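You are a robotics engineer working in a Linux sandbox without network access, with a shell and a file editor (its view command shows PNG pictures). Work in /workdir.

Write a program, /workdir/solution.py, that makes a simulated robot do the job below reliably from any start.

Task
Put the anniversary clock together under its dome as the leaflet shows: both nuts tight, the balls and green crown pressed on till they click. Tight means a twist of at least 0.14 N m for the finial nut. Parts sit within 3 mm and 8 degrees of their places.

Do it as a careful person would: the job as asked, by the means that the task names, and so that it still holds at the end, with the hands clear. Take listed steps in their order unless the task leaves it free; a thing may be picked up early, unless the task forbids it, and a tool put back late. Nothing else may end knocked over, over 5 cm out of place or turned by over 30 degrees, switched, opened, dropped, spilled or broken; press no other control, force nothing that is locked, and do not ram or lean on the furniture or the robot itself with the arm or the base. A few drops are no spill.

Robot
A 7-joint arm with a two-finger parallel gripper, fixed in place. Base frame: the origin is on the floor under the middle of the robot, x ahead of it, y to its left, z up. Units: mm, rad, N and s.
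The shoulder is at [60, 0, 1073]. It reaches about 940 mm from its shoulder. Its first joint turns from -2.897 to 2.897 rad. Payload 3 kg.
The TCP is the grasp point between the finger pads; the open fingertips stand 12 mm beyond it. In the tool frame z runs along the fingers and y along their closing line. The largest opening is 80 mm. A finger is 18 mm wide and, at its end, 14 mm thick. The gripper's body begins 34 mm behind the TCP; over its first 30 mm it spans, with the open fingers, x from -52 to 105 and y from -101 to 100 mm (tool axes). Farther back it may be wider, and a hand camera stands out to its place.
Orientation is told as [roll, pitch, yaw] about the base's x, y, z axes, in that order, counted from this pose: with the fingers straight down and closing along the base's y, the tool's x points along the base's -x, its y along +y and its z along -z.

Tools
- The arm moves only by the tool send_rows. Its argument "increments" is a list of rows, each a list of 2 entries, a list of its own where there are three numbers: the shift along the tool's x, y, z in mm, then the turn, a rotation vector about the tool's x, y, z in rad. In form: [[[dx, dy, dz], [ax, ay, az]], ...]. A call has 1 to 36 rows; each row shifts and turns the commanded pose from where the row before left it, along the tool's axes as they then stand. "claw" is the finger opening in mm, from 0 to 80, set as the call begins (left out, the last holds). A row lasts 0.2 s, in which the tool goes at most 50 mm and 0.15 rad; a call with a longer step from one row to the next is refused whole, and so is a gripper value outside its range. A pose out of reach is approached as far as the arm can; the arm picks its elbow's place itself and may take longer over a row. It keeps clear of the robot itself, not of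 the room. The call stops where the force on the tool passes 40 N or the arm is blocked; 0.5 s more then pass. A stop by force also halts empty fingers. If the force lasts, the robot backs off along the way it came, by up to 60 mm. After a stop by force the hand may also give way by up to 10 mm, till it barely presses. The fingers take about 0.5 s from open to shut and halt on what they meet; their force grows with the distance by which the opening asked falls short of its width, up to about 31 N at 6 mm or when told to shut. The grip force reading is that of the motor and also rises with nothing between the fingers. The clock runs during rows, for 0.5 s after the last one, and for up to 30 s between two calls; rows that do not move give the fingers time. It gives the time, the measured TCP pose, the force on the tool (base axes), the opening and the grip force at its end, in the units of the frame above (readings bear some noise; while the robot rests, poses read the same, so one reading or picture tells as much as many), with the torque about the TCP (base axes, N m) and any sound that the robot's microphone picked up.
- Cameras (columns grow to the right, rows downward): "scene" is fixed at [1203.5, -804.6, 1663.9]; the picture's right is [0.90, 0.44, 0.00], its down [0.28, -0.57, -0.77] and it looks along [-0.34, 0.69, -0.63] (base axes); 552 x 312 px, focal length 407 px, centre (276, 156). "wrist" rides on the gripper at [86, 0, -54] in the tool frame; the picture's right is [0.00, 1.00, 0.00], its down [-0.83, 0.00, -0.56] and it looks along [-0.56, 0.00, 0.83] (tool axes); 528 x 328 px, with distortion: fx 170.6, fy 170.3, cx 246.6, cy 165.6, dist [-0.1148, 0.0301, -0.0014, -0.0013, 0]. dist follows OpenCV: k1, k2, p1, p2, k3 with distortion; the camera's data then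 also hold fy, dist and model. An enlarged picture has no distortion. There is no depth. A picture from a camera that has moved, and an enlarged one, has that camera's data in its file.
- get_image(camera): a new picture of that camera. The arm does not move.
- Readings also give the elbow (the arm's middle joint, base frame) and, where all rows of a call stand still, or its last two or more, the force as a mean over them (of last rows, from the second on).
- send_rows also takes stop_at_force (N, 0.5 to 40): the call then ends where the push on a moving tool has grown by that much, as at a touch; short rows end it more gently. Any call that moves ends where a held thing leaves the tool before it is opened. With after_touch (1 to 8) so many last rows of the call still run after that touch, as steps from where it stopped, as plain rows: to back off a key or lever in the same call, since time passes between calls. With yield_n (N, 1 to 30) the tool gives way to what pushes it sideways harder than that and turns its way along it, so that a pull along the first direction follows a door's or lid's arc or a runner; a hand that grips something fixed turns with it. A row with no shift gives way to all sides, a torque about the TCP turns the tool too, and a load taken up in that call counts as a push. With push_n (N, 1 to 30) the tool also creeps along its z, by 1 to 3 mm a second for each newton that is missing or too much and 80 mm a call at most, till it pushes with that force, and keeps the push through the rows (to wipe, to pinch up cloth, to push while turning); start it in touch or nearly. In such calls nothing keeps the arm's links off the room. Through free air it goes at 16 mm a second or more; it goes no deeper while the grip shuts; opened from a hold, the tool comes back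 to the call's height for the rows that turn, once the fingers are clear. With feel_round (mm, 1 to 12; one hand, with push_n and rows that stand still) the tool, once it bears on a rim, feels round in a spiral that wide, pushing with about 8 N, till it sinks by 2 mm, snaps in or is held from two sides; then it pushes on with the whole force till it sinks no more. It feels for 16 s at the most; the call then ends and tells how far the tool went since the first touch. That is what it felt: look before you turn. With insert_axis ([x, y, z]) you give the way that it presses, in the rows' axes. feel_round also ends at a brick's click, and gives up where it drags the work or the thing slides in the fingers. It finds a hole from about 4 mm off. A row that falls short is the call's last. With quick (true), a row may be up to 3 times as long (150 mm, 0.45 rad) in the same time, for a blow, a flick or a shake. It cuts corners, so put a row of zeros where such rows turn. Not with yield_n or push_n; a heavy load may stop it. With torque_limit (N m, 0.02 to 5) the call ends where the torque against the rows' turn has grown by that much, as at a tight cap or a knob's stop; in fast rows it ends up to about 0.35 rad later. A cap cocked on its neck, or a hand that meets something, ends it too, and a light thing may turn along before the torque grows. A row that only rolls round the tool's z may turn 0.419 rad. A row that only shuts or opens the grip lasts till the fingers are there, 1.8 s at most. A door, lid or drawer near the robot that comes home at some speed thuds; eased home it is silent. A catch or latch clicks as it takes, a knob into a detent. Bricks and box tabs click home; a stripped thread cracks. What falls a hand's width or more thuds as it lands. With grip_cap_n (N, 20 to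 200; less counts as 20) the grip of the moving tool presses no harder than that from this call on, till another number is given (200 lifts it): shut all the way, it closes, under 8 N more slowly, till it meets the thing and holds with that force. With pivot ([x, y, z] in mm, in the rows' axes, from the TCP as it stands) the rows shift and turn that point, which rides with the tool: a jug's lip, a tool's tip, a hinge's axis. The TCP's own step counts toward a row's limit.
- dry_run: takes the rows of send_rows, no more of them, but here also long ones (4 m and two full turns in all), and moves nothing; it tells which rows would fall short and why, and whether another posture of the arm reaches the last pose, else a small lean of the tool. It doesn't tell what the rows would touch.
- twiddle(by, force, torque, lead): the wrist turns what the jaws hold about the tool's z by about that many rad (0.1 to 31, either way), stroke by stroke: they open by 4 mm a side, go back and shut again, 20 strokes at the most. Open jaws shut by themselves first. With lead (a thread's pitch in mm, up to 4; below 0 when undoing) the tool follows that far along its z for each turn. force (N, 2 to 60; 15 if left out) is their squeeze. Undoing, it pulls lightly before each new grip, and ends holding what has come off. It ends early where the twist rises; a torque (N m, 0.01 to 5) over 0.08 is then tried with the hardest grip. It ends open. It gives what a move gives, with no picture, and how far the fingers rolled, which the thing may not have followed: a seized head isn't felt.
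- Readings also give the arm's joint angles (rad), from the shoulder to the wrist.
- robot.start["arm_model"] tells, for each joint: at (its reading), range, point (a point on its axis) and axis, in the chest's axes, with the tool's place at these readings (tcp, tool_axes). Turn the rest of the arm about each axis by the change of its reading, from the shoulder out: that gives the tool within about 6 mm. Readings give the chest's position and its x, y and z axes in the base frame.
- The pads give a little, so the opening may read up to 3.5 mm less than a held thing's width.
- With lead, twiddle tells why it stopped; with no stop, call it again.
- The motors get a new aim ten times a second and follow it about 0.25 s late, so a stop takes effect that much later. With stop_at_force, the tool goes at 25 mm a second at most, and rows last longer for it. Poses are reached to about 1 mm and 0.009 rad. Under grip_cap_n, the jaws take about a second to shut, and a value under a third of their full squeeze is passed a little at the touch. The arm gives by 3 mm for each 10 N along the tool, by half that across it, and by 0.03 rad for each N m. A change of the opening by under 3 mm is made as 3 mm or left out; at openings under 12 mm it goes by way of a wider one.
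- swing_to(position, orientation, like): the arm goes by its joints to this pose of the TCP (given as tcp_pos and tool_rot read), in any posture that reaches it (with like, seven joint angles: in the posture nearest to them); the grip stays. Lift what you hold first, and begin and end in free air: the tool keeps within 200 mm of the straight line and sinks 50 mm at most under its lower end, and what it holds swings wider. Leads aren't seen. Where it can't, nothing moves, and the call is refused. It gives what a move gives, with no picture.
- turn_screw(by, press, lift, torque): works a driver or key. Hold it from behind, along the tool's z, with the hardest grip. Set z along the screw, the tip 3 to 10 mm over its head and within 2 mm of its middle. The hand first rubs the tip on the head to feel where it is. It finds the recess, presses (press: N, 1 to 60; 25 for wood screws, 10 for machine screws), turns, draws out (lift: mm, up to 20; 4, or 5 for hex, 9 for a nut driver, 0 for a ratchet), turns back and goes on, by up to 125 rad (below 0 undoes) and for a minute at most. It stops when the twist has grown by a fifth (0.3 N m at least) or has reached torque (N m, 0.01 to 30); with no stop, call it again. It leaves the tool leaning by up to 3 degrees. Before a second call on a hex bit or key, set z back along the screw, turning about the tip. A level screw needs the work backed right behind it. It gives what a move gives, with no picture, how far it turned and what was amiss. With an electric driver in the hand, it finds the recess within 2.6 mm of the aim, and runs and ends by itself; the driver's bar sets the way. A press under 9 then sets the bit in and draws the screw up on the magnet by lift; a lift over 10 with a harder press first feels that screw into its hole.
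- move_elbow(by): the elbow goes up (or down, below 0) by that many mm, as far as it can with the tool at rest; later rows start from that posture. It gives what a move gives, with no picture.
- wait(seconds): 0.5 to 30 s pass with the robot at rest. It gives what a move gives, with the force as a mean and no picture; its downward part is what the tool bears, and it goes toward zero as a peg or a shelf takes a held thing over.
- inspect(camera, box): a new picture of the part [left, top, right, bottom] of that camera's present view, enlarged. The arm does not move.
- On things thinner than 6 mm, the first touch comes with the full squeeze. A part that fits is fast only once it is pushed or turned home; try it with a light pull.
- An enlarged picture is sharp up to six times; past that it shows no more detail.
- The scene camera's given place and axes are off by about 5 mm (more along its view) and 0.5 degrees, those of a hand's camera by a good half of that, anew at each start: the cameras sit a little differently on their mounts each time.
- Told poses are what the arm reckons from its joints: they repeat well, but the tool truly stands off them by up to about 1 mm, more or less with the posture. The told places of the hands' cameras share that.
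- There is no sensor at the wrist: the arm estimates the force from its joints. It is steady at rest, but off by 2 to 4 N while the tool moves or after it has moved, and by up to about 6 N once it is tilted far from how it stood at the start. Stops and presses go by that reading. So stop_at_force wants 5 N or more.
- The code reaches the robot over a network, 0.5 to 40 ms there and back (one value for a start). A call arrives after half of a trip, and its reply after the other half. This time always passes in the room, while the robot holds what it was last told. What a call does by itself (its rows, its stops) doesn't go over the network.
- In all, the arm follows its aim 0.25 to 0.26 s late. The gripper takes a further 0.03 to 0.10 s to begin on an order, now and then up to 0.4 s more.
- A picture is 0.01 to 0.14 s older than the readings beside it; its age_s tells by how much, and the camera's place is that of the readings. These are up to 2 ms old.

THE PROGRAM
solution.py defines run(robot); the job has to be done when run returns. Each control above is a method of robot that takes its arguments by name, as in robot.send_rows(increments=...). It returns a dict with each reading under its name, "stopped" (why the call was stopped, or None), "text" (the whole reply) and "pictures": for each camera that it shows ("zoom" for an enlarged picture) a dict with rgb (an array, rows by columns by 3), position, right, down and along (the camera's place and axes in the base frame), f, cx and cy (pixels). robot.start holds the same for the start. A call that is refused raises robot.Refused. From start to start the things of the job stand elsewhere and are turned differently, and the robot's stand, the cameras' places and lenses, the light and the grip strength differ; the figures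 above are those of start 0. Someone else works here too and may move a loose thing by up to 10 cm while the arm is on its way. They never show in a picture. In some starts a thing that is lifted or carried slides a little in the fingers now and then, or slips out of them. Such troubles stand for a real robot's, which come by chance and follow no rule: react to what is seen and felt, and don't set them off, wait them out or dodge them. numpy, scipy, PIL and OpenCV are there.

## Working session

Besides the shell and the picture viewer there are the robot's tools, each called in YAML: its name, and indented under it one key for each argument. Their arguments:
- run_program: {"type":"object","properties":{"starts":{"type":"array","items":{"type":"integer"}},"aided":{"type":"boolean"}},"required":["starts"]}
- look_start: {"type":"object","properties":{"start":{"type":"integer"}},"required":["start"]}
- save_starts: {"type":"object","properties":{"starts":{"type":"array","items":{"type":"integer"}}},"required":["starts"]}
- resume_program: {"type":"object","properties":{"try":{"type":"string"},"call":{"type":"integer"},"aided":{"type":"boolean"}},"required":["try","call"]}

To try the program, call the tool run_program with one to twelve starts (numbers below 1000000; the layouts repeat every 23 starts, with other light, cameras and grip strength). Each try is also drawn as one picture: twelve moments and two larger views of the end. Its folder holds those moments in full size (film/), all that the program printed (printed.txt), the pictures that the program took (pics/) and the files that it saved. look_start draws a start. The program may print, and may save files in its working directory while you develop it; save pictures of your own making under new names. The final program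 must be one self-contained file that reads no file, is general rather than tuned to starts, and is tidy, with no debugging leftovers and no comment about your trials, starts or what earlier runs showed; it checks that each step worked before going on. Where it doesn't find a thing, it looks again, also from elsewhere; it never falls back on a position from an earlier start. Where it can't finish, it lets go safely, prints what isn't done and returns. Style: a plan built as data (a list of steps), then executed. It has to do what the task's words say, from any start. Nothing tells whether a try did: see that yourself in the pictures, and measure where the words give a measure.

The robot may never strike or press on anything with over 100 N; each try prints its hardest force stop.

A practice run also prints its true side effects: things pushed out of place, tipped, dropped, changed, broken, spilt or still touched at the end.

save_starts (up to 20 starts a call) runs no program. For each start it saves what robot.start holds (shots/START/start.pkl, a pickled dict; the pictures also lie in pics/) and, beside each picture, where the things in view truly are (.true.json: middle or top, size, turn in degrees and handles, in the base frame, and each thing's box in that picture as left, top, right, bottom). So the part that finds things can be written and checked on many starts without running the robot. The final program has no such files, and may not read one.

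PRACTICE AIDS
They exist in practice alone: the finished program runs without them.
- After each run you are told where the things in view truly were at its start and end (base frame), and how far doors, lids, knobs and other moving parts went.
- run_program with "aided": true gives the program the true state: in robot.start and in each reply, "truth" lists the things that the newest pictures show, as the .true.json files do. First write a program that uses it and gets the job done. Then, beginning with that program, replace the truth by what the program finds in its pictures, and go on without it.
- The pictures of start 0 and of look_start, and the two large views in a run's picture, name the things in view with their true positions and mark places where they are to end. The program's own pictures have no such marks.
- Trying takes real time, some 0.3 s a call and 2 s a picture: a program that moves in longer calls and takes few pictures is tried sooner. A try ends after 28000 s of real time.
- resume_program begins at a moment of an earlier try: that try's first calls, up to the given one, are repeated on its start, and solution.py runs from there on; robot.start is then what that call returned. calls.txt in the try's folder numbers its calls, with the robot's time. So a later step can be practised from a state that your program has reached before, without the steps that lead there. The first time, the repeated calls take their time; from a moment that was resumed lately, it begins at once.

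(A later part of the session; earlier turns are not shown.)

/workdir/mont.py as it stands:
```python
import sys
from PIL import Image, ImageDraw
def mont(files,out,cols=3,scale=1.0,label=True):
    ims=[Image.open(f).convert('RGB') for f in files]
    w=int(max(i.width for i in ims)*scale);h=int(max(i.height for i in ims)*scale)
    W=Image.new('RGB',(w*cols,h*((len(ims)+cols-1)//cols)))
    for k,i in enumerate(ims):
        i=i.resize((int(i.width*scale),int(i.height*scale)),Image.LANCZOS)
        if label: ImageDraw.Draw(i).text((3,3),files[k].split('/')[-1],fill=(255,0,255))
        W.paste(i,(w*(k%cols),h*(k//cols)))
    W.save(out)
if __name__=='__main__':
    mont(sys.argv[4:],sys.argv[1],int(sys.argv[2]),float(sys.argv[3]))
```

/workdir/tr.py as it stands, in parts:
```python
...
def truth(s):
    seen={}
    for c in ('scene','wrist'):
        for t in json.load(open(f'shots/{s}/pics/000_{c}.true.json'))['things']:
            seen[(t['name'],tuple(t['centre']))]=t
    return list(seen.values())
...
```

```bash
cd /workdir && cat src/a_geometry.py src/b_parts.py
```

```text
import itertools
from dataclasses import dataclass, field

import cv2
import numpy as np
from scipy.spatial.transform import Rotation

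# ---------------------------------------------------------------------------
# Poses (4 x 4 matrices; mm and rad)
# ---------------------------------------------------------------------------

X, Y, Z = np.eye(3)
HAND_DOWN = np.diag([-1.0, 1.0, -1.0])


def frame(position=(0, 0, 0), turn=(0, 0, 0)):
    """A pose from a position and a rotation vector or matrix."""
    turn = np.array(turn, float)
    pose = np.eye(4)
    pose[:3, :3] = turn if turn.ndim == 2 else cv2.Rodrigues(turn)[0]
    pose[:3, 3] = position
    return pose


def inverse(pose):
    return frame(-pose[:3, :3].T @ pose[:3, 3], pose[:3, :3].T)


def carry(pose, points):
    return np.asarray(points, float) @ pose[:3, :3].T + pose[:3, 3]


def shifted(pose, by):
    return frame(by) @ pose


def turned(pose, turn, about=None):
    """The pose turned about a point (its own origin unless told), in base axes."""
    about = pose[:3, 3] if about is None else np.asarray(about, float)
    return frame(about, turn) @ frame(-about) @ pose


def turn_between(start, end):
    """The rotation vector, in base axes, from one pose to another."""
    return Rotation.from_matrix(end[:3, :3] @ start[:3, :3].T).as_rotvec()


def unit(vectors):
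    vectors = np.asarray(vectors, float)
    return vectors / np.maximum(np.linalg.norm(vectors, axis=-1, keepdims=True), 1e-9)


def angle_between(a, b):
    return float(np.arccos(np.clip(unit(a) @ unit(b), -1, 1)))


def heading(vector):
    return float(np.arctan2(vector[1], vector[0]))


def level(angle):
    return np.array([np.cos(angle), np.sin(angle), 0.0])


def gap(a, b):
    """The distance between two points as seen from above."""
    return float(np.hypot(a[0] - b[0], a[1] - b[1]))


def circle(radius, count=24, centre=(0, 0), start=0.0, end=2 * np.pi):
    angles = np.linspace(start, end, count, endpoint=end - start < 6.28)
    return np.c_[np.cos(angles), np.sin(angles)] * radius + centre


def rectangle(half_x, half_y, centre=(0, 0)):
    return np.array([(1, -1), (1, 1), (-1, 1), (-1, -1)]) * (half_x, half_y) + centre


# ---------------------------------------------------------------------------
# Solids. Each tells how far a point is outside it, and which lines an eye sees.
# ---------------------------------------------------------------------------

def dots_along(starts, ends, step):
    """Points spread along straight lines, with the lines' directions."""
    starts, ends = np.reshape(starts, (-1, 3)), np.reshape(ends, (-1, 3))
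    counts = np.maximum(np.round(np.linalg.norm(ends - starts, axis=1) / step), 1).astype(int)
    line = np.repeat(np.arange(len(counts)), counts)
    share = (np.arange(len(line)) - (np.cumsum(counts) - counts)[line] + 0.5) / counts[line]
    return starts[line] + (ends - starts)[line] * share[:, None], unit(ends - starts)[line]


def dots_round(radius, height, step):
    ring = circle(1.0, max(12, int(2 * np.pi * radius / step)))
    return np.c_[ring * radius, np.full(len(ring), height)], np.c_[-ring[:, 1], ring[:, 0], np.zeros(len(ring))]


def joined(lines):
    lines = list(lines)
    return tuple(np.concatenate(column) for column in zip(*lines)) if lines else (np.zeros((0, 3)),) * 2


class Lathe:
    """A turned solid: (radius, height) corners from the bottom up, and further visible rings."""

    def __init__(self, profile, at=None, rings=(), smooth=()):
        self.profile = np.array(profile, float)
        self.at = np.eye(4) if at is None else at
        self.rings = [corner for index, corner in enumerate(profile) if index not in smooth] + list(rings)

    def outside(self, points):
        radii, heights = self.profile.T
        across = np.hypot(points[..., 0], points[..., 1]) - np.interp(points[..., 2], heights, radii)
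        return np.maximum(across, np.maximum(heights[0] - points[..., 2], points[..., 2] - heights[-1]))

    def lines(self, eye, step):
        found = [dots_round(radius, height, step) for radius, height in self.rings]
        for (r0, z0), (r1, z1) in zip(self.profile, self.profile[1:]):
            if z1 - z0 > 0.5:
                cosine = (r0 + (r1 - r0) * (eye[2] - z0) / (z1 - z0)) / max(np.hypot(eye[0], eye[1]), 1e-6)
                for side in (-1, 1) if abs(cosine) < 1 else ():
                    out = level(heading(eye) + side * np.arccos(cosine))
                    found.append(dots_along(out * r0 + Z * z0, out * r1 + Z * z1, step))
        return joined(found)

    def hull(self):
        return np.concatenate([np.c_[circle(radius), np.full(24, height)] for radius, height in self.profile])


class Sphere:
    def __init__(self, radius, at=None):
        self.radius = radius
        self.at = np.eye(4) if at is None else at

    def outside(self, points):
        return np.linalg.norm(points, axis=-1) - self.radius

    def lines(self, eye, step):
        sine = self.radius / np.linalg.norm(eye)
        points, ways = dots_round(self.radius * np.sqrt(1 - sine ** 2), self.radius * sine, step)
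        facing = frame(turn=unit(np.cross(Z, eye)) * angle_between(Z, eye))
        return carry(facing, points), carry(facing, ways)

    def hull(self):
        return np.concatenate([np.c_[circle(np.cos(up), 12), np.full(12, np.sin(up))]
                               for up in np.linspace(-1.5, 1.5, 7)]) * self.radius


class Prism:
    """A convex outline (counterclockwise) drawn out between two heights."""

    def __init__(self, outline, bottom, top, at=None):
        self.outline, self.bottom, self.top = np.array(outline, float), bottom, top
        self.at = np.eye(4) if at is None else at
        sides = np.roll(self.outline, -1, 0) - self.outline
        self.normals = unit(np.c_[sides[:, 1], -sides[:, 0]])
        self.offsets = (self.normals * self.outline).sum(1)

    def outside(self, points):
        across = (points[..., :2] @ self.normals.T - self.offsets).max(-1)
        return np.maximum(across, np.maximum(self.bottom - points[..., 2], points[..., 2] - self.top))

    def lines(self, eye, step):
        low, high = np.split(self.hull(), 2)
        facing = self.normals @ eye[:2] > self.offsets
        upright = (facing != np.roll(facing, 1)) | ((self.normals * np.roll(self.normals, 1, 0)).sum(1) < 0.6)
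        return dots_along(np.r_[low, high, low[upright]],
                          np.r_[np.roll(low, -1, 0), np.roll(high, -1, 0), high[upright]], step)

    def hull(self):
        return np.concatenate([np.c_[self.outline, np.full(len(self.outline), height)]
                               for height in (self.bottom, self.top)])


class Rings:
    """Visible circles that bound no solid of their own, such as the mouths of holes."""

    def __init__(self, rings, at=None):
        self.rings = rings
        self.at = np.eye(4) if at is None else at

    def lines(self, eye, step):
        return joined(dots_round(radius, height, step) for radius, height in self.rings)


class Shape:
    """A rigid set of solids; step is the spacing of the points on its lines."""

    def __init__(self, solids, marks=(), step=1.0):
        self.solids, self.marks, self.step = list(solids), list(marks), step
        self.inward = [inverse(solid.at) for solid in self.solids]
        self.hulls = [carry(solid.at, solid.hull()) for solid in self.solids]
        corners = np.concatenate(self.hulls)
        self.low, self.high = corners.min(0), corners.max(0)
        self.middle = (self.low + self.high) / 2
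        self.radius = float(np.linalg.norm(corners - self.middle, axis=1).max())

    def outside(self, pose, points, within=30.0):
        """How far the points lie outside the shape at this pose; far ones only count as far."""
        local = carry(inverse(pose), points)
        result = np.maximum(self.low - local, local - self.high).max(-1)
        near = result < within
        if near.any():
            result[near] = np.min([solid.outside(carry(inward, local[near]))
                                   for solid, inward in zip(self.solids, self.inward)], axis=0)
        return result

    def lines(self, pose, eye):
        found = []
        for piece in self.solids + self.marks:
            placed = pose @ piece.at
            points, ways = piece.lines(carry(inverse(placed), eye), self.step)
            found.append((carry(placed, points), ways @ placed[:3, :3].T))
        return joined(found)

    def hides(self, pose, points, eye, margin=-0.15):
        """Which of the points the shape at this pose hides from the eye."""
        ways = unit(eye - points)
        along = ((carry(pose, self.middle) - points) * ways).sum(1)
        miss = np.linalg.norm(points + ways * along[:, None] - carry(pose, self.middle), axis=1)
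        near = (miss < self.radius + margin) & (along > -self.radius)
        hidden = np.zeros(len(points), bool)
        if near.any():
            spacing = max(1.0, self.radius / 40)
            depths = np.maximum(along[near] - self.radius, 0.5)[:, None] + np.arange(0, 2 * self.radius, spacing)
            rays = points[near, None] + ways[near, None] * depths[..., None]
            hidden[near] = (self.outside(pose, rays, max(margin, 0)) < margin).any(1)
        return hidden


# ---------------------------------------------------------------------------
# The kit and what else stands on the table. A part's z is its axis as built, from its underside.
# ---------------------------------------------------------------------------

ROD_X, ROD_TOP, PLINTH_TOP = 48.0, 121.0, 30.5
PIN_CIRCLE, BOARD_TOP = 26.0, 11.0


def pin(radius, bottom, top, x=0.0, y=0.0):
    return Lathe([(radius, bottom), (radius, top - 1.1), (radius - 1.1, top)], frame((x, y, 0)), smooth=(0, 1))


def stadium(half_length, radius):
    return np.r_[circle(radius, 11, (half_length - radius, 0), -np.pi / 2, np.pi / 2),
                 circle(radius, 11, (radius - half_length, 0), np.pi / 2, 1.5 * np.pi)]


def quarter(index):
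    return frame(turn=Z * index * np.pi / 2)


BASE = Shape(
    [Lathe([(81, 0), (81, 10), (74.8, 21), (64.7, 21.01), (64.7, 27.4), (61.9, PLINTH_TOP)], smooth=(0, 1, 3)),
     Lathe([(6, PLINTH_TOP), (6, 33.3)], smooth=(0,)), pin(2.35, 33.3, 58.6)]
    + [Lathe([(3, PLINTH_TOP), (3, 105), (3, ROD_TOP - 1.5), (1.8, ROD_TOP)], frame(X * side * ROD_X), smooth=(0, 2))
       for side in (-1, 1)], step=2.0)
PENDULUM = Shape(
    [Lathe([(10, 0), (10, 5.6), (5.2, 9.7), (5.2, 40), (7.25, 42), (7.25, 50), (2.7, 55.2)], smooth=(0, 3))]
    + [solid for k in range(4) for solid in (
        Lathe([(5.95, 0), (5.95, 4.8)], quarter(k) @ frame(X * PIN_CIRCLE)),
        pin(2.35, 4.8, 13.8, *level(k * np.pi / 2)[:2] * PIN_CIRCLE),
        Prism(rectangle(7, 3.1, (15, 0)), 0.5, 3.4, quarter(k)))], step=1.0)
BALL = Shape([Sphere(9.5, frame(Z * 8.5))], step=0.5)
FOOT = Shape([Lathe([(10.5, 0), (10.5, 12)])], [Rings([(5.35, 0), (5.35, 12)])], step=0.8)
PILLAR = Shape([Lathe([(7.85, 0), (7.85, 62)])], [Rings([(5.3, 0), (5.3, 62)])], step=1.0)
PLATFORM = Shape([Prism(stadium(60, 17), 0, 4), pin(2.5, 4, 13.5, -12), pin(2.5, 4, 13.5, 12)],
                 [Rings([(5.2, 4)], frame(X * side * ROD_X)) for side in (-1, 1)], step=1.5)
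NUT = Shape([Lathe([(9.5, 0), (9.5, 12.8), (5.3, 16.3), (6.8, 20.7), (1.1, 30)])], [Rings([(4.2, 0)])], step=0.7)
MOVEMENT = Shape(
    [Lathe([(28.6, -15.4), (29.6, -14.4), (29.6, 11.7), (31.4, 11.8), (31.4, 14.4), (29, 16.2)],
           frame(Z * 40.2, X * np.pi / 2), smooth=(2,)),
     Prism(rectangle(22.9, 14.4), 0, 11.3), Lathe([(6.6, 68), (6.6, 71)], smooth=(0,)), pin(2.3, 71, 79.2)], step=1.5)
CROWN = Shape([Lathe([(8.1, 0), (8.1, 11.1), (5, 13)], smooth=(2,)), Sphere(7, frame(Z * 19)),
               Lathe([(2, 25), (0.4, 31)], smooth=(0, 1))], [Rings([(3.8, 0)])], step=0.7)
DOME = Shape(
    [Lathe([(70, 0), (70, 3)]), Lathe([(68.5, 3), (68.5, 142)], smooth=(0, 1)), Sphere(68.5, frame(Z * 142)),
     Lathe([(11.8, 208), (11.8, 211), (5.9, 214.5), (5.9, 220), (11.8, 223.5), (11.8, 233.5), (7, 237.5)], smooth=(0,))],
    step=2.0)
BOARD = Shape([Prism(rectangle(110, 55), 0, BOARD_TOP)], step=4.0)
REST = Shape([Prism(rectangle(55, 27), 0, 6)] + [Prism(rectangle(4, 25, (x, 0)), 6, 18) for x in (-30, 30)], step=3.0)
LEAFLET = Shape([Prism(rectangle(215, 165, (0, 165)), -3, 0, frame(turn=X * np.pi / 3))], step=8.0)


def hand_shape(opening):
    """The gripper with its camera, in the tool's frame."""
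    def across(outline, low, high):
        return Prism(outline, -high, -low, frame(turn=X * np.pi / 2))

    tip = [(-9, -6), (9, -6), (9, 10.5), (7.5, 12), (-7.5, 12), (-9, 10.5)]
    solids = [across([(-29, -112), (29, -112), (24.5, -70), (20.5, -45), (15.5, -34), (-15.5, -34), (-20.5, -45),
                      (-24.5, -70)], -102, 102),
              Prism(rectangle(11, 15, (-41, 0)), -84, -45),
              across([(90, -83), (110, -68), (94, -47), (74, -61)], -15, 15),
              across([(28, -99), (82, -76), (78, -65), (24, -88)], -6, 6),
              Lathe([(45, -200), (45, -108)]), Prism(rectangle(36, 30, (0, -62)), -152, -108)]
    for side in (-1, 1):
        for outline, inner, outer in ((tip, 0, 14.5), (rectangle(10, 4.5, (0, -10.5)), 9, 21),
                                      (rectangle(11, 9.5, (0, -24.5)), 11, 26)):
            solids.append(across(outline, *sorted(side * (opening / 2 + np.array([inner, outer])))))
    return Shape(solids)
```

```bash
cd /workdir && cat src/c_vision.py src/d_arm.py dev/off.py dev/build.sh
```

```text
# ---------------------------------------------------------------------------
# Pictures, and fitting a shape to the edges in them
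# ---------------------------------------------------------------------------

def sample(image, pixels):
    """The image read between its pixels at an array of (column, row) places."""
    flat = np.asarray(pixels, np.float32).reshape(-1, 2)
    width = 256
    padded = np.resize(flat, (-(-len(flat) // width) * width, 2)).reshape(-1, width, 2)
    values = cv2.remap(image, padded, None, cv2.INTER_LINEAR, borderMode=cv2.BORDER_REPLICATE)
    return values.reshape(-1, *image.shape[2:])[:len(flat)].reshape(*np.shape(pixels)[:-1], *image.shape[2:])


class View:
    """One picture with its camera, and the shapes (with their poses) that stand in its way."""

    def __init__(self, picture, mount_error=None, screens=()):
        self.rgb = np.asarray(picture["rgb"])
        self.size = np.array(self.rgb.shape[1::-1])
        axes = Rotation.from_matrix(np.array([picture[key] for key in ("right", "down", "along")]).T)
        self.told = frame(picture["position"], axes.as_matrix())
        self.pose = self.told if mount_error is None else self.told @ mount_error
        self.focal = np.array([picture["f"], picture.get("fy", picture["f"])], float)
        self.centre = np.array([picture["cx"], picture["cy"]], float) - 0.5
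        self.bend = picture.get("dist")
        self.screens = list(screens)
        logs = np.log(self.rgb.astype(np.float32) + 12)
        red, green, blue = cv2.split(logs)
        self.tones = cv2.merge([(red + green + blue) / 3, red - blue, 1.5 * (green - (red + blue) / 2)])
        self.fields = {}

    @property
    def eye(self):
        return self.pose[:3, 3]

    def project(self, points):
        local = carry(inverse(self.pose), points)
        flat = local[..., :2] / np.maximum(local[..., 2:], 1.0)
        if self.bend is not None:
            flat = distorted(flat, self.bend)
        return flat * self.focal + self.centre

    def rays(self, pixels):
        wanted = (np.asarray(pixels, float) - self.centre) / self.focal
        flat = wanted
        for _ in range(12 if self.bend is not None else 0):
            flat = flat + wanted - distorted(flat, self.bend)
        return np.concatenate([flat, np.ones_like(flat[..., :1])], -1) @ self.pose[:3, :3].T

    def on_plane(self, pixels, height):
        """Where the rays through these pixels meet a level plane."""
        ways = self.rays(pixels)
        return self.eye + ways * (height - self.eye[2]) / np.minimum(ways[..., 2:], -1e-3)

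    def shows(self, pixels, border=3):
        return ((pixels >= border) & (pixels < self.size - 1 - border)).all(-1)

    def scale(self, point):
        """Pixels per mm at a point."""
        return float(self.focal[0] / max((point - self.eye) @ self.pose[:3, 2], 1.0))

    def edge_field(self, spread):
        """Each pixel's edge direction as a doubled angle, of length 1 on clear edges, spread out by some pixels."""
        spread = round(max(spread, 0.5) * 2) / 2
        if spread not in self.fields:
            soft = cv2.GaussianBlur(self.tones, (0, 0), 1.0)
            gx, gy = (cv2.Sobel(soft, cv2.CV_32F, *order, scale=0.125) for order in ((1, 0), (0, 1)))
            power = (gx * gx + gy * gy).sum(2)
            floor = 6 * float(np.median(power)) + 1e-5
            doubled = cv2.merge([(gx * gx - gy * gy).sum(2), 2 * (gx * gy).sum(2)]) / (power + floor)[..., None]
            self.fields[spread] = cv2.GaussianBlur(doubled, (0, 0), spread)
        return self.fields[spread]

    def outline(self, shape, pose):
        """The points and directions of the shape's lines that this picture should show."""
        points, ways = shape.lines(pose, self.eye)
        keep = self.shows(self.project(points))
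        points, ways = points[keep], ways[keep]
        hidden = shape.hides(pose, points, self.eye)
        for screen, place in self.screens:
            hidden |= screen.hides(place, points, self.eye, 0.5)
        return points[~hidden], ways[~hidden]

    def across(self, points, ways):
        """The points' pixels, and the directions across their lines in the picture."""
        pixels = self.project(points)
        along = unit(self.project(points + 0.1 * ways) - pixels)
        return pixels, np.stack([-along[..., 1], along[..., 0]], -1)

    def edge_offsets(self, pixels, normals, reach):
        """How far along each normal the likeliest edge lies, and how much it is to be trusted."""
        stride = max(0.5, reach / 5)
        offsets = np.arange(-int(2.5 * reach / stride) - 3, int(2.5 * reach / stride) + 4) * stride
        soft = cv2.GaussianBlur(self.tones, (0, 0), max(0.7, 0.8 * stride))
        lines = pixels[:, None] + normals[:, None] * offsets[None, :, None]
        beside = normals[:, None, ::-1] * (1, -1) * max(1.5, stride)
        profile = sum(sample(soft, lines + side * beside) for side in (-1, 0, 1)) / 3
        slope = np.linalg.norm(profile[:, 2:] - profile[:, :-2], axis=2)
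        offsets = offsets[1:-1]
        inner = slope[:, 1:-1]
        peaks = (inner >= slope[:, :-2]) & (inner > slope[:, 2:])
        best = np.argmax(peaks * np.sqrt(inner) * np.exp(-0.5 * (offsets[1:-1] / reach) ** 2), axis=1) + 1
        before, peak, after = (slope[np.arange(len(best)), best + k] for k in (-1, 0, 1))
        fine = np.clip(0.5 * (before - after) / np.minimum(before - 2 * peak + after, -1e-6), -1, 1)
        return offsets[best] + fine * stride, peak ** 2 / (peak ** 2 + (0.03 * stride) ** 2 + 0.01 ** 2)


def distorted(flat, bend):
    k1, k2, p1, p2 = bend[:4]
    x, y = flat[..., 0], flat[..., 1]
    square = np.minimum(x * x + y * y, 6.0)
    radial = 1 + k1 * square + k2 * square ** 2
    return np.stack([x * radial + 2 * p1 * x * y + p2 * (square + 2 * x * x),
                     y * radial + p1 * (square + 2 * y * y) + 2 * p2 * x * y], -1)


def edge_support(shape, pose, views, shifts=np.zeros((1, 3)), spread=0.0):
    """For each shift of the pose, how well the shape's lines lie on edges in the pictures (0 to 1)."""
    total, count = np.zeros(len(shifts)), 0
    for view in views:
        points, ways = view.outline(shape, pose)
        if len(points):
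            pixels, normals = view.across(points, ways)
            middle = carry(pose, shape.middle)
            moved = pixels + (view.project(middle + shifts) - view.project(middle))[:, None]
            doubled = np.c_[normals[:, 0] ** 2 - normals[:, 1] ** 2, 2 * normals[:, 0] * normals[:, 1]]
            total += (sample(view.edge_field(spread * view.scale(middle)), moved) * doubled).sum((1, 2))
            count += len(points)
    return total / max(count, 1)


def edge_equations(view, shape, pose, outline, reach, about):
    """Linear equations (rows, misses in mm, weights) for the small shift and turn that put lines on edges."""
    points, ways = carry(pose, outline[0]), outline[1] @ pose[:3, :3].T
    pixels, normals = view.across(points, ways)
    scale = view.scale(carry(pose, shape.middle))
    offsets, trust = view.edge_offsets(pixels, normals, max(reach * scale, 1.0))
    slopes = np.stack([((view.project(points + 0.1 * axis) - pixels) * normals).sum(1) for axis in np.eye(3)], 1)
    slopes /= 0.1 * scale
    misses = offsets / scale
    weights = trust / (1 + (misses / max(0.6 * reach, 0.6 / scale)) ** 2) ** 2 * view.shows(pixels)
    return np.c_[slopes, np.cross(points - about, slopes)], misses, weights


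def own_outline(view, shape, pose):
    points, ways = view.outline(shape, pose)
    return carry(inverse(pose), points), ways @ pose[:3, :3]


def refine(shape, pose, views, freedom, axes=np.eye(3), about=None, reaches=(1.2, 0.6, 0.3)):
    """Fit the pose to the edges. freedom: how far it may go along and about the given axes."""
    basis = np.kron(np.eye(2), axes) * freedom
    pivot = shape.middle if about is None else carry(inverse(pose), about)
    gone = np.zeros(6)
    for reach in reaches:
        outlines = [(view, own_outline(view, shape, pose)) for view in views]
        outlines = [(view, outline) for view, outline in outlines if len(outline[0]) > 5]
        for _ in range(3 if outlines else 0):
            about = carry(pose, pivot)
            rows, misses, weights = joined(edge_equations(view, shape, pose, outline, reach, about)
                                           for view, outline in outlines)
            rows = rows @ basis
            weighted = rows.T * weights / EDGE_NOISE ** 2
            step = np.linalg.solve(weighted @ rows + np.eye(6), weighted @ misses - gone)
            gone += step
            twist = basis @ step
            pose = shifted(turned(pose, twist[3:], about), twist[:3])
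    return pose


EDGE_NOISE = 0.5


# ---------------------------------------------------------------------------
# The arm: its joints, and moving it along paths of tool poses
# ---------------------------------------------------------------------------

STILL = [[0, 0, 0], [0, 0, 0]]


class Trouble(Exception):
    """A step did not go as it should."""


class Joints:
    """The arm's model: where the tool is for some joint angles, and the other way round."""

    MARGIN = 0.07
    STRETCHED = 0.6

    def __init__(self, start):
        model = start["arm_model"]
        chest = frame(start["chest position"], np.array(start["chest axes"]).T)
        self.zero = np.array(model["at"])
        self.points = carry(chest, model["point"])
        self.axes = unit(np.array(model["axis"]) @ chest[:3, :3].T)
        self.tool = chest @ frame(model["tcp"], Rotation.from_matrix(np.array(model["tool_axes"]).T).as_matrix())
        self.low, self.high = (np.array(model["range"]) + (self.MARGIN, -self.MARGIN)).T
        self.low[3] = self.STRETCHED
        self.shoulder = self.points[1]

    def forward(self, angles):
        """Tool poses, and each joint's point and axis, for rows of joint angles."""
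        angles = np.atleast_2d(angles)
        pose = np.tile(np.eye(4), (len(angles), 1, 1))
        points, axes = [], []
        for point, axis, angle in zip(self.points, self.axes, (angles - self.zero).T):
            points.append(pose[:, :3, :3] @ point + pose[:, :3, 3])
            axes.append(pose[:, :3, :3] @ axis)
            cross = np.cross(np.eye(3), axis)
            link = np.tile(np.eye(4), (len(angles), 1, 1))
            link[:, :3, :3] += np.sin(angle)[:, None, None] * cross + (1 - np.cos(angle))[:, None, None] * (cross @ cross)
            link[:, :3, 3] = point - link[:, :3, :3] @ point
            pose = pose @ link
        return pose @ self.tool, np.stack(points, 1), np.stack(axes, 1)

    def first_guess(self, poses):
        """Elbow-up angles that point the arm at each pose and turn the hand its way."""
        wrist = poses[:, :3, 3] - 200 * poses[:, :3, 2] - self.shoulder
        angles = np.tile([0.0, 0.3, 0.0, 1.9, 0.0, 0.94, 0.0], (len(poses), 1))
        angles[:, 0] = np.arctan2(wrist[:, 1], wrist[:, 0])
        left = Rotation.from_matrix(self.forward(angles)[0][:, :3, :3].transpose(0, 2, 1) @ poses[:, :3, :3]).as_quat()
        middle = (self.low[6] + self.high[6]) / 2
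        angles[:, 6] = (2 * np.arctan2(left[:, 2], left[:, 3]) - middle + np.pi) % (2 * np.pi) - np.pi + middle
        return angles

    def solve(self, poses, near=None):
        """Joint angles for each pose, and whether they reach it. Without near, the elbow is kept up."""
        poses = np.reshape(poses, (-1, 4, 4))
        angles = self.first_guess(poses) if near is None else np.array(np.broadcast_to(near, (len(poses), 7)), float)
        ease = np.array([1, 1, 0.1 if near is None else 0.5, 1, 1, 1, 1])
        for _ in range(40):
            angles = np.clip(angles, self.low, self.high)
            reached, points, axes = self.forward(angles)
            miss = np.c_[(poses[:, :3, 3] - reached[:, :3, 3]) / 300,
                         Rotation.from_matrix(poses[:, :3, :3] @ reached[:, :3, :3].transpose(0, 2, 1)).as_rotvec()]
            if np.abs(miss).max() < 2e-4:
                break
            slopes = np.concatenate([np.cross(axes, reached[:, None, :3, 3] - points) / 300, axes], 2) * ease[:, None]
            step = (slopes @ np.linalg.solve(slopes.transpose(0, 2, 1) @ slopes + 4e-4 * np.eye(6), miss[..., None]))
            step = step[..., 0] * ease
            angles = angles + step / np.maximum(np.abs(step).max(1, keepdims=True) / 0.35, 1)
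        return np.clip(angles, self.low, self.high), (np.abs(miss).max(1) < 2e-3) & (np.abs(angles[:, 2]) < 0.9)

    def links(self, angles):
        """Points along the forearm and wrist, each standing for a ball of LINK_RADIUS."""
        points = self.forward(angles)[1]
        elbow, wrist, flange = points[:, 3], points[:, 5], points[:, 6]
        back = flange + unit(flange - self.forward(angles)[0][:, :3, 3]) * 107
        return np.stack([elbow + (wrist - elbow) * share for share in np.linspace(0, 1, 8)] + [back], 1)


LINK_RADIUS = 70.0


def between(start, end, stride=20.0):
    """Poses along the straight way from one pose to another, without the first."""
    shift, turn = end[:3, 3] - start[:3, 3], turn_between(start, end)
    count = max(1, int(np.ceil(max(np.linalg.norm(shift) / stride, np.linalg.norm(turn) / (0.003 * stride)))))
    return [shifted(turned(start, turn * k / count), shift * k / count) for k in range(1, count + 1)]


class Arm:
    """Sends the robot's calls and keeps its newest readings."""

    def __init__(self, robot):
        self.robot = robot
        self.joints = Joints(robot.start)
        self.take(robot.start)
        self.aim = self.pose

    def take(self, reply):
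        self.reply = reply
        self.pose = frame(reply["tcp_pos"], Rotation.from_euler("xyz", reply["tool_rot"]).as_matrix() @ HAND_DOWN)
        self.angles = np.array(reply["joint angles"])
        self.opening = reply["grip_width"]
        self.force = np.array(reply.get("mean force", reply["force"]), float)
        return reply

    def call(self, tool, **arguments):
        """Use a control that leaves the arm's aim wherever the tool ends."""
        reply = self.take(getattr(self.robot, tool)(**arguments))
        self.aim = self.pose
        return reply

    def follow(self, poses, stride=45.0, rest=0, **options):
        """Move through the poses. Tells whether it came to the last one without a stop."""
        steps = []
        for pose in poses:
            steps += between(steps[-1] if steps else self.aim, pose, stride)
        steps += [steps[-1] if steps else self.aim] * rest
        while steps:
            batch, steps = steps[:36], steps[36:]
            moves = [inverse(before) @ after for before, after in zip([self.aim] + batch, batch)]
            rows = [[move[:3, 3].tolist(), Rotation.from_matrix(move[:3, :3]).as_rotvec().tolist()] for move in moves]
            self.take(self.robot.send_rows(increments=rows, **options))
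            self.aim = batch[-1]
            short = (np.linalg.norm(self.pose[:3, 3] - self.aim[:3, 3]) > 6
                     or np.linalg.norm(turn_between(self.pose, self.aim)) > 0.06)
            if self.reply["stopped"] or short:
                self.aim = self.pose
                return False
        return True

    def grip(self, opening, **options):
        self.follow([], rest=2, claw=float(np.clip(opening, 0, 80)), **options)
import json,glob,sys,os,pickle
from PIL import Image
for f in sorted(glob.glob('/workdir/src/[a-y]_*.py')): exec(open(f).read())
from scipy.spatial import cKDTree
np.set_printoptions(precision=2,suppress=True,linewidth=170)
def pic(run,n):
    f=glob.glob(f'/workdir/runs/{run}*/pics/{n:03d}_*.png')[0]
    d=json.load(open(f[:-4]+'.json'));d['rgb']=np.array(Image.open(f).convert('RGB'));return d
def draw(view,items,k=2,crop=None,flip=False):
    im=cv2.resize(view.rgb,None,fx=k,fy=k,interpolation=cv2.INTER_CUBIC);allp=[]
    for sh,pose in items:
        p,_=view.outline(sh,pose);px=(view.project(p)+.5)*k-.5;allp.append(px)
        for u,v in px: cv2.circle(im,(int(u*8),int(v*8)),6,(255,0,255),-1,cv2.LINE_AA,3)
    if crop is not None and len(np.concatenate(allp)):
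        a=np.concatenate(allp);lo=np.maximum(a.min(0)-crop,0).astype(int);hi=(a.max(0)+crop).astype(int)
        im=im[lo[1]:hi[1],lo[0]:hi[0]]
    return im[::-1,::-1] if flip else im
def sheet(ims,out='/workdir/pics/m.png',W=1700):
    x=y=h=0;pos=[]
    for im in ims:
        if x+im.shape[1]>W and x: x=0;y+=h;h=0
        pos.append((x,y));x+=im.shape[1];h=max(h,im.shape[0])
    S=np.zeros((y+h,max(p[0]+i.shape[1] for p,i in zip(pos,ims)),3),np.uint8)
    for (x,y),im in zip(pos,ims): S[y:y+im.shape[0],x:x+im.shape[1]]=im
    Image.fromarray(S).save(out)
def fit_params(build,x0,sig,reaches=(1.5,0.8,0.4,0.25),its=2):
    """build(x)->list of (view,shape,pose,mount)"""
    names=list(x0);x=np.array([x0[n] for n in names],float);xs=x.copy();sg=np.array([sig.get(n,sig.get('*',2.0)) for n in names])
    free=[i for i in range(len(x)) if sg[i]>0]
    B=lambda x:build(dict(zip(names,x)))
    def lines(x,occl):
        out=[]
        for v,sh,pose,m in B(x):
            v.pose=v.told@m
            p,w=v.outline(sh,pose) if occl else sh.lines(pose,v.eye)
            out.append((v,)+v.across(p,w)+(v.scale(carry(pose,sh.middle)),p))
        return out
    for reach in reaches:
      for _ in range(its):
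        obs=[]
        for v,px,n,sc,p in lines(x,True):
            o,t=v.edge_offsets(px,n,max(1,reach*sc));obs.append((px+n*o[:,None],t/(1+(o/sc/max(.6*reach,.6/sc))**2)**2,p,n))
        def res(x):
            r=[]
            for (v,px,n,sc,p),(e,w,p0,n0) in zip(lines(x,False),obs):
                i=cKDTree(np.c_[p,np.abs(n)*.5]).query(np.c_[p0,np.abs(n0)*.5])[1];nn=n[i]*np.sign((n[i]*n0).sum(1))[:,None]
                r.append(((e-px[i])*nn).sum(1)/sc*np.sqrt(w))
            return np.concatenate(r)
        r0=res(x);J=[]
        for i in free:
            h=min(sg[i]*0.02,0.05);y=x.copy();y[i]+=h;d=(res(y)-r0)/h;J.append(d*sg[i])
        J=np.array(J).T/0.3
        H=J.T@J+np.eye(len(free))
        x[free]+=sg[free]*np.linalg.solve(H,-J.T@r0/0.3-(x-xs)[free]/sg[free])
    sd=np.sqrt(np.diag(np.linalg.inv(H)))*sg[free]
    print('rms',np.sqrt((r0**2).sum()/sum(o[1].sum() for o in obs)),' '.join(f'{names[i]}={x[i]:.4g}({s:.1g})' for i,s in zip(free,sd)))
    B(x);lines(x,False)
    return dict(zip(names,x))
def mount(p): return frame([p['mx'],p['my'],p['mz']],[p['ma'],p['mb'],p['mc']])
M0=dict(mx=0,my=0,mz=0,ma=0,mb=0,mc=0);MS=dict(mx=3,my=3,mz=3,ma=.006,mb=.006,mc=.006)
def hough(views,pose,rr,zz,k=4):
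    out=np.zeros((len(zz),len(rr)));ring=circle(1,90)
    for v in views:
        F=v.edge_field(0.7)
        for i,z in enumerate(zz):
            P=np.concatenate([ring[None]*rr[:,None,None],np.full((len(rr),90,1),z)],2).reshape(-1,3)
            Wd=np.tile(np.c_[-ring[:,1],ring[:,0],np.zeros(90)],(len(rr),1))
            px,n=v.across(carry(pose,P),Wd@pose[:3,:3].T)
            s=(sample(F,px)*np.c_[n[:,0]**2-n[:,1]**2,2*n[:,0]*n[:,1]]).sum(1)*v.shows(px)
            out[i]+=np.maximum(s,0).reshape(len(rr),90).mean(1)
    return out
def side(view,pose,rmax,z0,z1,k=12,grid=5):
    """picture resampled on the plane through the lathe axis that faces the eye"""
    ax=pose[:3,2];e=unit(np.cross(ax,view.eye-pose[:3,3]))
    r,z=np.meshgrid(np.arange(-rmax,rmax,1/k),np.arange(z1,z0,-1/k))
    im=sample(view.rgb,view.project(pose[:3,3]+r[...,None]*e+z[...,None]*ax)).copy()
    im=(255*(im/255.)**.7).astype(np.uint8)
    for g in np.arange(-200,300,grid):
        if -rmax<=g<rmax: im[::4,int(round((g+rmax)*k))]=(0,255,255)
        if z0<g<=z1: im[int(round((z1-g)*k)),::4]=(0,255,255);cv2.putText(im,str(g),(0,int((z1-g)*k)),0,.35,(255,255,0))
    return im
#!/bin/bash
# build.sh [extra files]: concatenates src into solution.py
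cd /workdir; cat src/[a-z]_*.py "$@" > solution.py; python3 -m py_compile solution.py
```

```bash
cd /workdir && cat tr.py show_truth.py dev/xlib.py dev/e4.py dev/m12.py; python3 -c "
import json;d=json.load(open('/workdir/shots/5/pics/'+sorted(__import__('os').listdir('/workdir/shots/5/pics'))[2]));print(json.dumps(d)[:3000])"; ls shots/5/pics; ls runs/009_start1 runs/009_start1/pics | head -30
```

```text
import json,sys,pickle,numpy as np
def truth(s):
    seen={}
    for c in ('scene','wrist'):
        for t in json.load(open(f'shots/{s}/pics/000_{c}.true.json'))['things']:
            seen[(t['name'],tuple(t['centre']))]=t
    return list(seen.values())
if __name__=='__main__':
  for s in range(25):
    T=truth(s)
    d=pickle.load(open(f'shots/{s}/start.pkl','rb'))
    sc=d['pictures']['scene']
    b=[t for t in T if t['name']=='clock base'][0]
    dm=[t for t in T if t['name']=='glass dome']
    r=lambda t:int(np.hypot(t['centre'][0]-60,t['centre'][1]))
    print(s,len(T),'base',b['centre'][:2],b['yaw'],'r',r(b),'dome',[(t['centre'][:2],r(t)) for t in dm],'rmin/max',min(map(r,T)),max(r(t) for t in T if t['name']!='glass dome'),'cam',sc['position'].round(),sc['f'],'dist',int(np.linalg.norm(sc['position']-b['centre'])))
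    odd=[]
    for t in T:
        n=t['name']
        norm={'finial nut':90,'clock crown':97}.get(n,0)
        if t['tilt']!=norm or abs(t['foot_top_z'][0]-740)>2: odd.append(f"{n} tilt {t['tilt']} z{t['centre'][2]} {t['foot_top_z']}")
    print('      ',odd)
import json,sys,pickle
for s in sys.argv[1:]:
    d=pickle.load(open(f'shots/{s}/start.pkl','rb'))
    print('START',s,d['tcp_pos'],d['tool_rot'],d['chest position'], 'scene',d['pictures']['scene']['position'],d['pictures']['scene']['f'], {k:d['pictures']['wrist'][k] for k in ('f','cx','cy')})
    seen=set()
    for c in ('scene','wrist'):
        for t in json.load(open(f'shots/{s}/pics/000_{c}.true.json'))['things']:
            k=(t['name'],tuple(t['centre']))
            if k in seen: continue
            seen.add(k)
            print('   ',t['name'],t['centre'],t['size'],'yaw',t['yaw'],'tilt',t['tilt'],t['foot_top_z'],{a:b for a,b in t.items() if a not in('name','centre','size','yaw','tilt','foot_top_z','box')} or '')
import numpy as np, pickle
from scipy.spatial.transform import Rotation as Rot
np.set_printoptions(precision=2,suppress=True,linewidth=160)
R0=np.diag([-1.,1,-1])
def T_(R,p):
    T=np.eye(4);T[:3,:3]=R;T[:3,3]=p;return T
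def pose_of(r): return T_(Rot.from_euler('xyz',r['tool_rot']).as_matrix()@R0,r['tcp_pos'])
def rpy(T): return Rot.from_matrix(T[:3,:3]@R0).as_euler('xyz')
def tool(p,yaw=0,pitch=0,roll=0): return T_(Rot.from_euler('xyz',[roll,pitch,yaw]).as_matrix()@R0,p)
CAM=np.array([86,0,-54.]);CA=np.array([-0.5635,0,0.826])
class X:
    def __init__(s,robot): s.r=robot; s.last=robot.start; s.T=pose_of(robot.start); s.log=[]
    def up(s,r): s.last=r; s.T=pose_of(r); return r
    def rows(s,A,B,step=40,ang=0.14):
        dp=B[:3,3]-A[:3,3]; w=Rot.from_matrix(A[:3,:3].T@B[:3,:3]).as_rotvec()
        n=int(max(1,np.ceil(np.linalg.norm(dp)/step),np.ceil(np.linalg.norm(w)/ang)))
        out=[];R=A[:3,:3]
        for i in range(n):
            out.append([(R.T@dp/n).tolist(),(w/n).tolist()]);R=R@Rot.from_rotvec(w/n).as_matrix()
        return out
    def go(s,B,step=40,still=0,**k):
        rows=s.rows(s.T,B,step)+[[[0,0,0],[0,0,0]]]*still
        while rows:
            r=s.up(s.r.send_rows(increments=rows[:36],**k));rows=rows[36:]
            if r['stopped']: print('stopped',r['stopped']);break
        return r
    def err(s,B): return np.r_[s.T[:3,3]-B[:3,3],1000*Rot.from_matrix(s.T[:3,:3]@B[:3,:3].T).as_rotvec()]
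    def zoom(s,P,size,tag=''):
        T=s.T;c=T[:3,:3].T@(np.asarray(P)-T[:3,3])-CAM
        z=c@CA;x=c[1]/z;y=c@np.array([-0.826,0,-0.5635])/z
        r2=x*x+y*y;k=1-0.1148*r2+0.0301*r2*r2
        u=246.6+170.6*x*k;v=165.6+170.3*y*k
        h=max(27.4,170*size/z/2);w=h*528/328
        r=s.r.inspect(camera='wrist',box=[int(max(0,u-w)),int(max(0,v-h)),int(min(528,u+w)),int(min(328,v+h))])
        p=r['pictures']['zoom'];s.log.append(dict(p,T=T.copy(),tag=tag,P=P,q=s.last['joint angles'],grip=s.last['grip_width']));return p
    def view(s,P,yaw,pitch,dist,off=0):
        T=tool([0,0,0],yaw,pitch);R=T[:3,:3]
        d=Rot.from_rotvec([0,off,0]).apply(CA)
        T[:3,3]=np.asarray(P)-R@(CAM+d*dist);return T
    def save(s,n='log.pkl'): pickle.dump(s.log,open(n,'wb'))
def find(robot,name): return [t for t in robot.start['truth'] if t['name']==name]
def run(robot):
    x=X(robot)
    def shots(boxes):
        x.log.append(dict(robot.get_image(camera='wrist')['pictures']['wrist'],T=x.T.copy(),tag='raw'))
        for b in boxes:
            x.log.append(dict(robot.inspect(camera='wrist',box=b)['pictures']['zoom'],T=x.T.copy(),tag='zoom',box=b))
    x.go(tool([330,560,1050],1.57,0),still=2)
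    shots([[0,0,528,328],[100,60,400,246],[120,130,230,198],[280,130,390,198],[200,200,290,256],[200,20,290,76],[20,100,150,180],[380,100,510,180]])
    for p,yaw,pitch,roll in (([330,640,1040],1.57,0.2,0),([330,560,1050],1.57,-0.4,0),([200,620,1040],0.9,-0.1,0),([330,620,1040],0.3,0,0),([330,600,1060],1.57,-0.1,0.35),([400,600,1060],2.2,-0.1,0),([330,600,1060],1.57,-0.1,-0.35),([300,560,960],1.57,-0.2,0)):
        x.go(tool(p,yaw,pitch,roll),still=2);print(x.err(tool(p,yaw,pitch,roll)),x.last['joint angles'])
        shots([[110,70,260,163],[240,70,390,163],[110,150,260,243],[240,150,390,243]])
    x.save()
from off import *
L=pickle.load(open(glob.glob('../runs/009*/log.pkl')[0],'rb'))
Ms=np.array([inverse(d['T'])@View(d).told for d in L if d['tag']=='raw'])
print(Ms[:,:3,3].mean(0),Ms[:,:3,3].std(0),Ms[:,:3,2].mean(0)*1000,Ms[:,:3,2].std(0)*1000,Ms[:,:3,0].mean(0)*1000)
Mt=frame(Ms[:,:3,3].mean(0),Rotation.from_matrix(Ms[:,:3,:3]).mean().as_matrix())
VS=[(View(pic('008',n)),g) for n,g in((41,80),(43,50),(45,20),(48,0))]
class Strokes:
    def __init__(s,a,b): s.a,s.b,s.at=np.array(a,float),np.array(b,float),np.eye(4)
    def lines(s,eye,step): return dots_along(s.a,s.b,step)
def fingers(p,g):
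    A=[];B=[]
    for s in(-1,1):
        y=lambda d:s*(g/2+d)
        for a,b in (((p['x'],y(p['w']),p['z0']),(p['x'],y(p['w']),p['z1']-2)),   # pad / plate seam
                    ((p['x2'],y(p['w2']),p['z0']),(p['x2'],y(p['w2']),p['z1']-2)),   # plate outer edge
                    ((p['xt'],y(2),p['z1']),(p['xt'],y(p['w2']-1.5),p['z1'])),   # tip
                    ((-p['xb'],y(2),p['z0']),(-p['xb'],y(p['w']-2),p['z0'])),  # far back edge of pad
                    ): A.append(a);B.append(b)
    return Shape([Sphere(.01,frame([0,0,300]))],[Strokes(A,B)],.5)
p=dict(mx=3.9,my=-2.08,mz=-5.2,ma=.0033,mb=-.002,mc=-.0005,x=8.8,x2=8.8,xt=8,xb=8.8,w=9.5,w2=14.5,z0=-5,z1=12)
class Sh(Shape): pass
def build(p):
    out=[]
    for v,g in VS:
        s=fingers(p,g);s.middle=np.zeros(3);out.append((v,s,v.told@inverse(Mt),mount(p)))
    return out
if __name__=='__main__':
    p=fit_params(build,p,dict(mx=1,my=0,mz=0,ma=0,mb=0,mc=.003,z1=0,z0=.5),(1,.6,.4,.3,.2))
    sheet([draw(v,[(s,T)],1.6,25) for v,s,T,m in build(p)])
{"time_s": 0.0, "things": [{"name": "clock base", "centre": [580.0, 199.0, 801.0], "size": [164.0, 164.0, 121.0], "yaw": 85.0, "tilt": 0, "foot_top_z": [740.0, 861.0], "box": [229, 110, 278, 160]}, {"name": "pendulum", "centre": [518.0, 408.0, 769.0], "size": [64.0, 64.0, 58.0], "yaw": -107.0, "tilt": 0, "foot_top_z": [740.0, 798.0], "box": [194, 170, 216, 190]}, {"name": "pillar foot", "centre": [602.0, 315.0, 746.0], "size": [21.0, 21.0, 12.0], "yaw": 174.0, "tilt": 0, "foot_top_z": [740.0, 752.0], "box": [216, 147, 223, 154]}, {"name": "clock pillar", "centre": [278.0, 394.0, 771.0], "size": [16.0, 16.0, 62.0], "yaw": -13.0, "tilt": 0, "foot_top_z": [740.0, 802.0], "box": [244, 228, 251, 244]}, {"name": "pillar foot", "centre": [451.0, 299.0, 746.0], "size":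 [21.0, 21.0, 12.0], "yaw": 17.0, "tilt": 0, "foot_top_z": [740.0, 752.0], "box": [243, 176, 250, 184]}, {"name": "clock pillar", "centre": [621.0, 460.0, 771.0], "size": [16.0, 16.0, 62.0], "yaw": 78.0, "tilt": 0, "foot_top_z": [740.0, 802.0], "box": [169, 153, 179, 169]}, {"name": "clock platform", "centre": [520.0, -83.0, 747.0], "size": [120.0, 34.0, 14.0], "yaw": -53.0, "tilt": 0, "foot_top_z": [740.0, 754.0], "box": [323, 107, 339, 131]}, {"name": "clock movement", "centre": [361.0, -266.0, 781.0], "size": [64.0, 33.0, 82.0], "yaw": 60.0, "tilt": 0, "foot_top_z": [740.0, 822.0], "box": [394, 108, 416, 130]}, {"name": "glass dome", "centre": [569.0, -256.0, 860.0], "size": [140.0, 140.0, 240.0], "yaw": 63.0, "tilt": 0, "foot_top_z": [740.0, 980.0], "box": [341, 35, 388, 106]}, {"name": "pendulum ball", "centre": [415.0, 567.0, 749.0], "size": [19.0, 19.0, 18.0], "yaw": -149.0, "tilt": 0, "foot_top_z": [740.0, 758.0], "box": [165, 229, 172, 237]}, {"name": "pendulum ball", "centre": [320.0, 533.0, 749.0], "size": [19.0, 19.0, 18.0], "yaw": -101.0, "tilt": 0, "foot_top_z": [740.0, 758.0], "box": [190, 250, 198, 258]}, {"name": "pendulum ball", "centre": [404.0, 266.0, 749.0], "size": [19.0, 19.0, 18.0], "yaw": -138.0, "tilt": 0, "foot_top_z": [740.0, 758.0], "box": [261, 182, 267, 189]}, {"name": "pendulum ball", "centre": [376.0, 113.0, 749.0], "size": [19.0, 19.0, 18.0], "yaw": 10.0, "tilt": 0, "foot_top_z": [740.0, 758.0], "box": [308, 167, 314, 173]}, {"name": "finial nut", "centre": [325.0, -194.0, 749.0], "size": [19.0, 19.0, 30.0], "yaw": 88.0, "tilt": 90, "foot_top_z": [740.0, 759.0], "box": [391, 135, 400, 142]}, {"name": "finial nut", "centre": [493.0, 18.0, 749.0], "size": [19.0, 19.0, 30.0], "yaw": 169.0, "tilt": 90, "foot_top_z": [740.0, 759.0], "box": [308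, 128, 315, 137]}, {"name": "clock crown", "centre": [667.0, 476.0, 748.0], "size": [17.0, 17.0, 31.0], "yaw": 82.0, "tilt": 97, "foot_top_z": [738.0, 758.0], "box": [161, 154, 170, 161]}]}
000_scene.json
000_scene.png
000_scene.true.json
000_wrist.json
000_wrist.png
000_wrist.true.json
runs/009_start1:
calls.txt
film
film.png
log.pkl
pics
printed.txt
solution.py

runs/009_start1/pics:
000_scene.json
000_scene.png
000_wrist.json
000_wrist.png
002_wrist.json
002_wrist.png
003_zoom.json
003_zoom.png
004_zoom.json
004_zoom.png
005_zoom.json
005_zoom.png
006_zoom.json
006_zoom.png
007_zoom.json
007_zoom.png
008_zoom.json
008_zoom.png
009_zoom.json
009_zoom.png
```

View /workdir/start0/pics/000_scene.png

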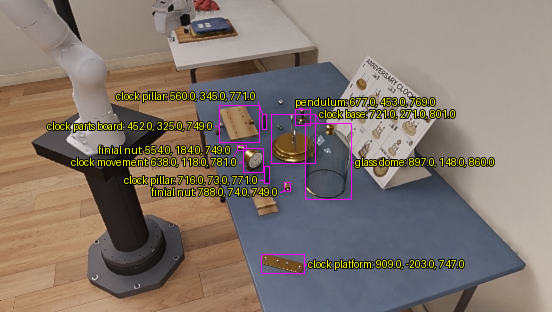

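```bash
cd /workdir && python3 - <<'E'
from tr import *
for s in range(23):
    T=truth(s); d=pickle.load(open(f'shots/{s}/start.pkl','rb'))
    P=np.array([t['centre'] for t in T]); az=np.degrees(np.arctan2(P[:,1],P[:,0]-60)); r=np.hypot(P[:,0]-60,P[:,1])
    print(s,len(T),'az %.0f..%.0f r %.0f..%.0f'%(az.min(),az.max(),r.min(),r.max()),'x',P[:,0].min(),P[:,0].max(),'y',P[:,1].min(),P[:,1].max(),'tcp',np.round(d['tcp_pos']),np.round(d['tool_rot'],1), 'chest',np.round(d['chest position']))
d=pickle.load(open(f'shots/0/start.pkl','rb'));print(d['arm_model'])
E
python3 mont.py /workdir/pics/m.png 4 0.75 $(for s in 1 3 5 7 9 11 13 15 17 19 21 22; do echo shots/$s/pics/000_scene.png; done)
```

```text
0 14 az -13..56 r 426..873 x 391.0 909.0 y -203.0 497.0 tcp [ 180.  376. 1045.] [-0.  0. -0.] chest [  -0.    0. 1073.]
1 16 az 43..96 r 307..789 x -9.0 555.0 y 285.0 684.0 tcp [ 371.  313. 1024.] [0. 0. 0.] chest [   0.   -0. 1073.]
2 16 az -7..71 r 370..806 x 187.0 859.0 y -80.0 541.0 tcp [ 440.  -67. 1060.] [0. 0. 0.] chest [  -0.   -0. 1073.]
3 16 az 18..84 r 478..830 x 132.0 818.0 y 172.0 776.0 tcp [ 207.  313. 1027.] [0. 0. 0.] chest [   0.   -0. 1073.]
4 16 az 16..81 r 485..893 x 146.0 909.0 y 173.0 721.0 tcp [ 427.  101. 1025.] [ 0.  0. -0.] chest [  -0.    0. 1073.]
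5 16 az -41..64 r 328..771 x 278.0 667.0 y -266.0 567.0 tcp [ 494.  -67. 1039.] [0. 0. 0.] chest [   0.    0. 1073.]
6 16 az 10..87 r 390..807 x 99.0 656.0 y 87.0 785.0 tcp [ 243.  400. 1020.] [0. 0. 0.] chest [  -0.   -0. 1073.]
7 16 az 19..94 r 450..839 x 8.0 724.0 y 190.0 799.0 tcp [ 383.  298. 1072.] [-0.  0.  0.] chest [   0.    0. 1073.]
8 16 az 14..105 r 364..797 x -122.0 647.0 y 108.0 792.0 tcp [ 469.  287. 1077.] [0. 0. 0.] chest [  -0.   -0. 1073.]
9 16 az 10..73 r 462..901 x 222.0 902.0 y 109.0 651.0 tcp [ 407.  327. 1080.] [0. 0. 0.] chest [   0.   -0. 1073.]
10 16 az 25..93 r 480..855 x 17.0 799.0 y 249.0 817.0 tcp [ 344.  386. 1093.] [0. 0. 0.] chest [   0.    0. 1073.]
11 16 az 12..93 r 441..709 x 27.0 712.0 y 138.0 698.0 tcp [ 126.  426. 1006.] [-0.  0.  0.] chest [  -0.    0. 1073.]
12 16 az -14..59 r 407..908 x 328.0 967.0 y -184.0 535.0 tcp [ 392.    0. 1061.] [ 0. -0.  0.] chest [  -0.   -0. 1073.]
13 16 az -63..15 r 319..921 x 374.0 739.0 y -723.0 120.0 tcp [479. -78. 992.] [0. 0. 0.] chest [   0.    0. 1073.]
14 16 az -11..65 r 351..869 x 242.0 915.0 y -116.0 626.0 tcp [ 111.  365. 1046.] [0. 0. 0.] chest [   0.   -0. 1073.]
15 16 az -23..63 r 321..846 x 353.0 659.0 y -198.0 736.0 tcp [ 114.  419. 1048.] [ 0.  0. -0.] chest [   0.    0. 1073.]
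16 16 az 7..91 r 451..807 x 50.0 803.0 y 67.0 779.0 tcp [-40. 475. 999.] [0. 0. 0.] chest [   0.   -0. 1073.]
17 16 az 6..84 r 421..812 x 134.0 733.0 y 53.0 774.0 tcp [ 375.  308. 1073.] [0. 0. 0.] chest [   0.   -0. 1073.]
18 16 az -66..6 r 417..888 x 385.0 744.0 y -731.0 55.0 tcp [ 153. -384. 1011.] [0. 0. 0.] chest [  -0.   -0. 1073.]
19 16 az 7..84 r 419..780 x 114.0 717.0 y 78.0 690.0 tcp [ 482.   55. 1037.] [0. 0. 0.] chest [   0.    0. 1073.]
20 16 az 5..76 r 420..857 x 207.0 898.0 y 62.0 639.0 tcp [387. 249. 989.] [-0.  0.  0.] chest [   0.    0. 1073.]
21 16 az -10..62 r 459..880 x 349.0 905.0 y -141.0 550.0 tcp [ 210.  490. 1068.] [0. 0. 0.] chest [  -0.    0. 1073.]
22 16 az -7..61 r 405..924 x 330.0 982.0 y -101.0 557.0 tcp [ 390.  277. 1036.] [ 0.  0. -0.] chest [  -0.    0. 1073.]
{'at': [1.23482, -0.43738, 0.0267, 2.58989, 0.01431, 0.9903, 1.25542], 'range': [[-2.86234, 2.86234], [-1.72788, 1.72788], [-2.86234, 2.86234], [0.10472, 3.03687], [-2.86234, 2.86234], [-0.57596, 3.12414], [-3.64774, 2.07694]], 'point': [[60.0, 0.0, 0.0], [60.0, 0.0, 0.0], [15.9, -126.4, 286.3], [38.4, -55.1, 321.2], [152.3, 292.9, 179.0], [152.3, 292.9, 179.0], [179.8, 376.3, 71.9]], 'axis': [[0.0, 0.0, 1.0], [-0.9441, 0.3297, 0.0], [-0.1396, -0.3998, 0.9059], [-0.9517, 0.3067, -0.0113], [0.2621, 0.7932, -0.5496], [-0.9494, 0.3142, 0.0007], [-0.0011, -0.0011, -1.0]], 'slides': [False, False, False, False, False, False, False], 'tcp': [179.7, 376.2, -28.1], 'tool_axes': [[-1.0, 0.0042, 0.0011], [0.0042, 1.0, -0.0011], [-0.0011, -0.0011, -1.0]]}
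```

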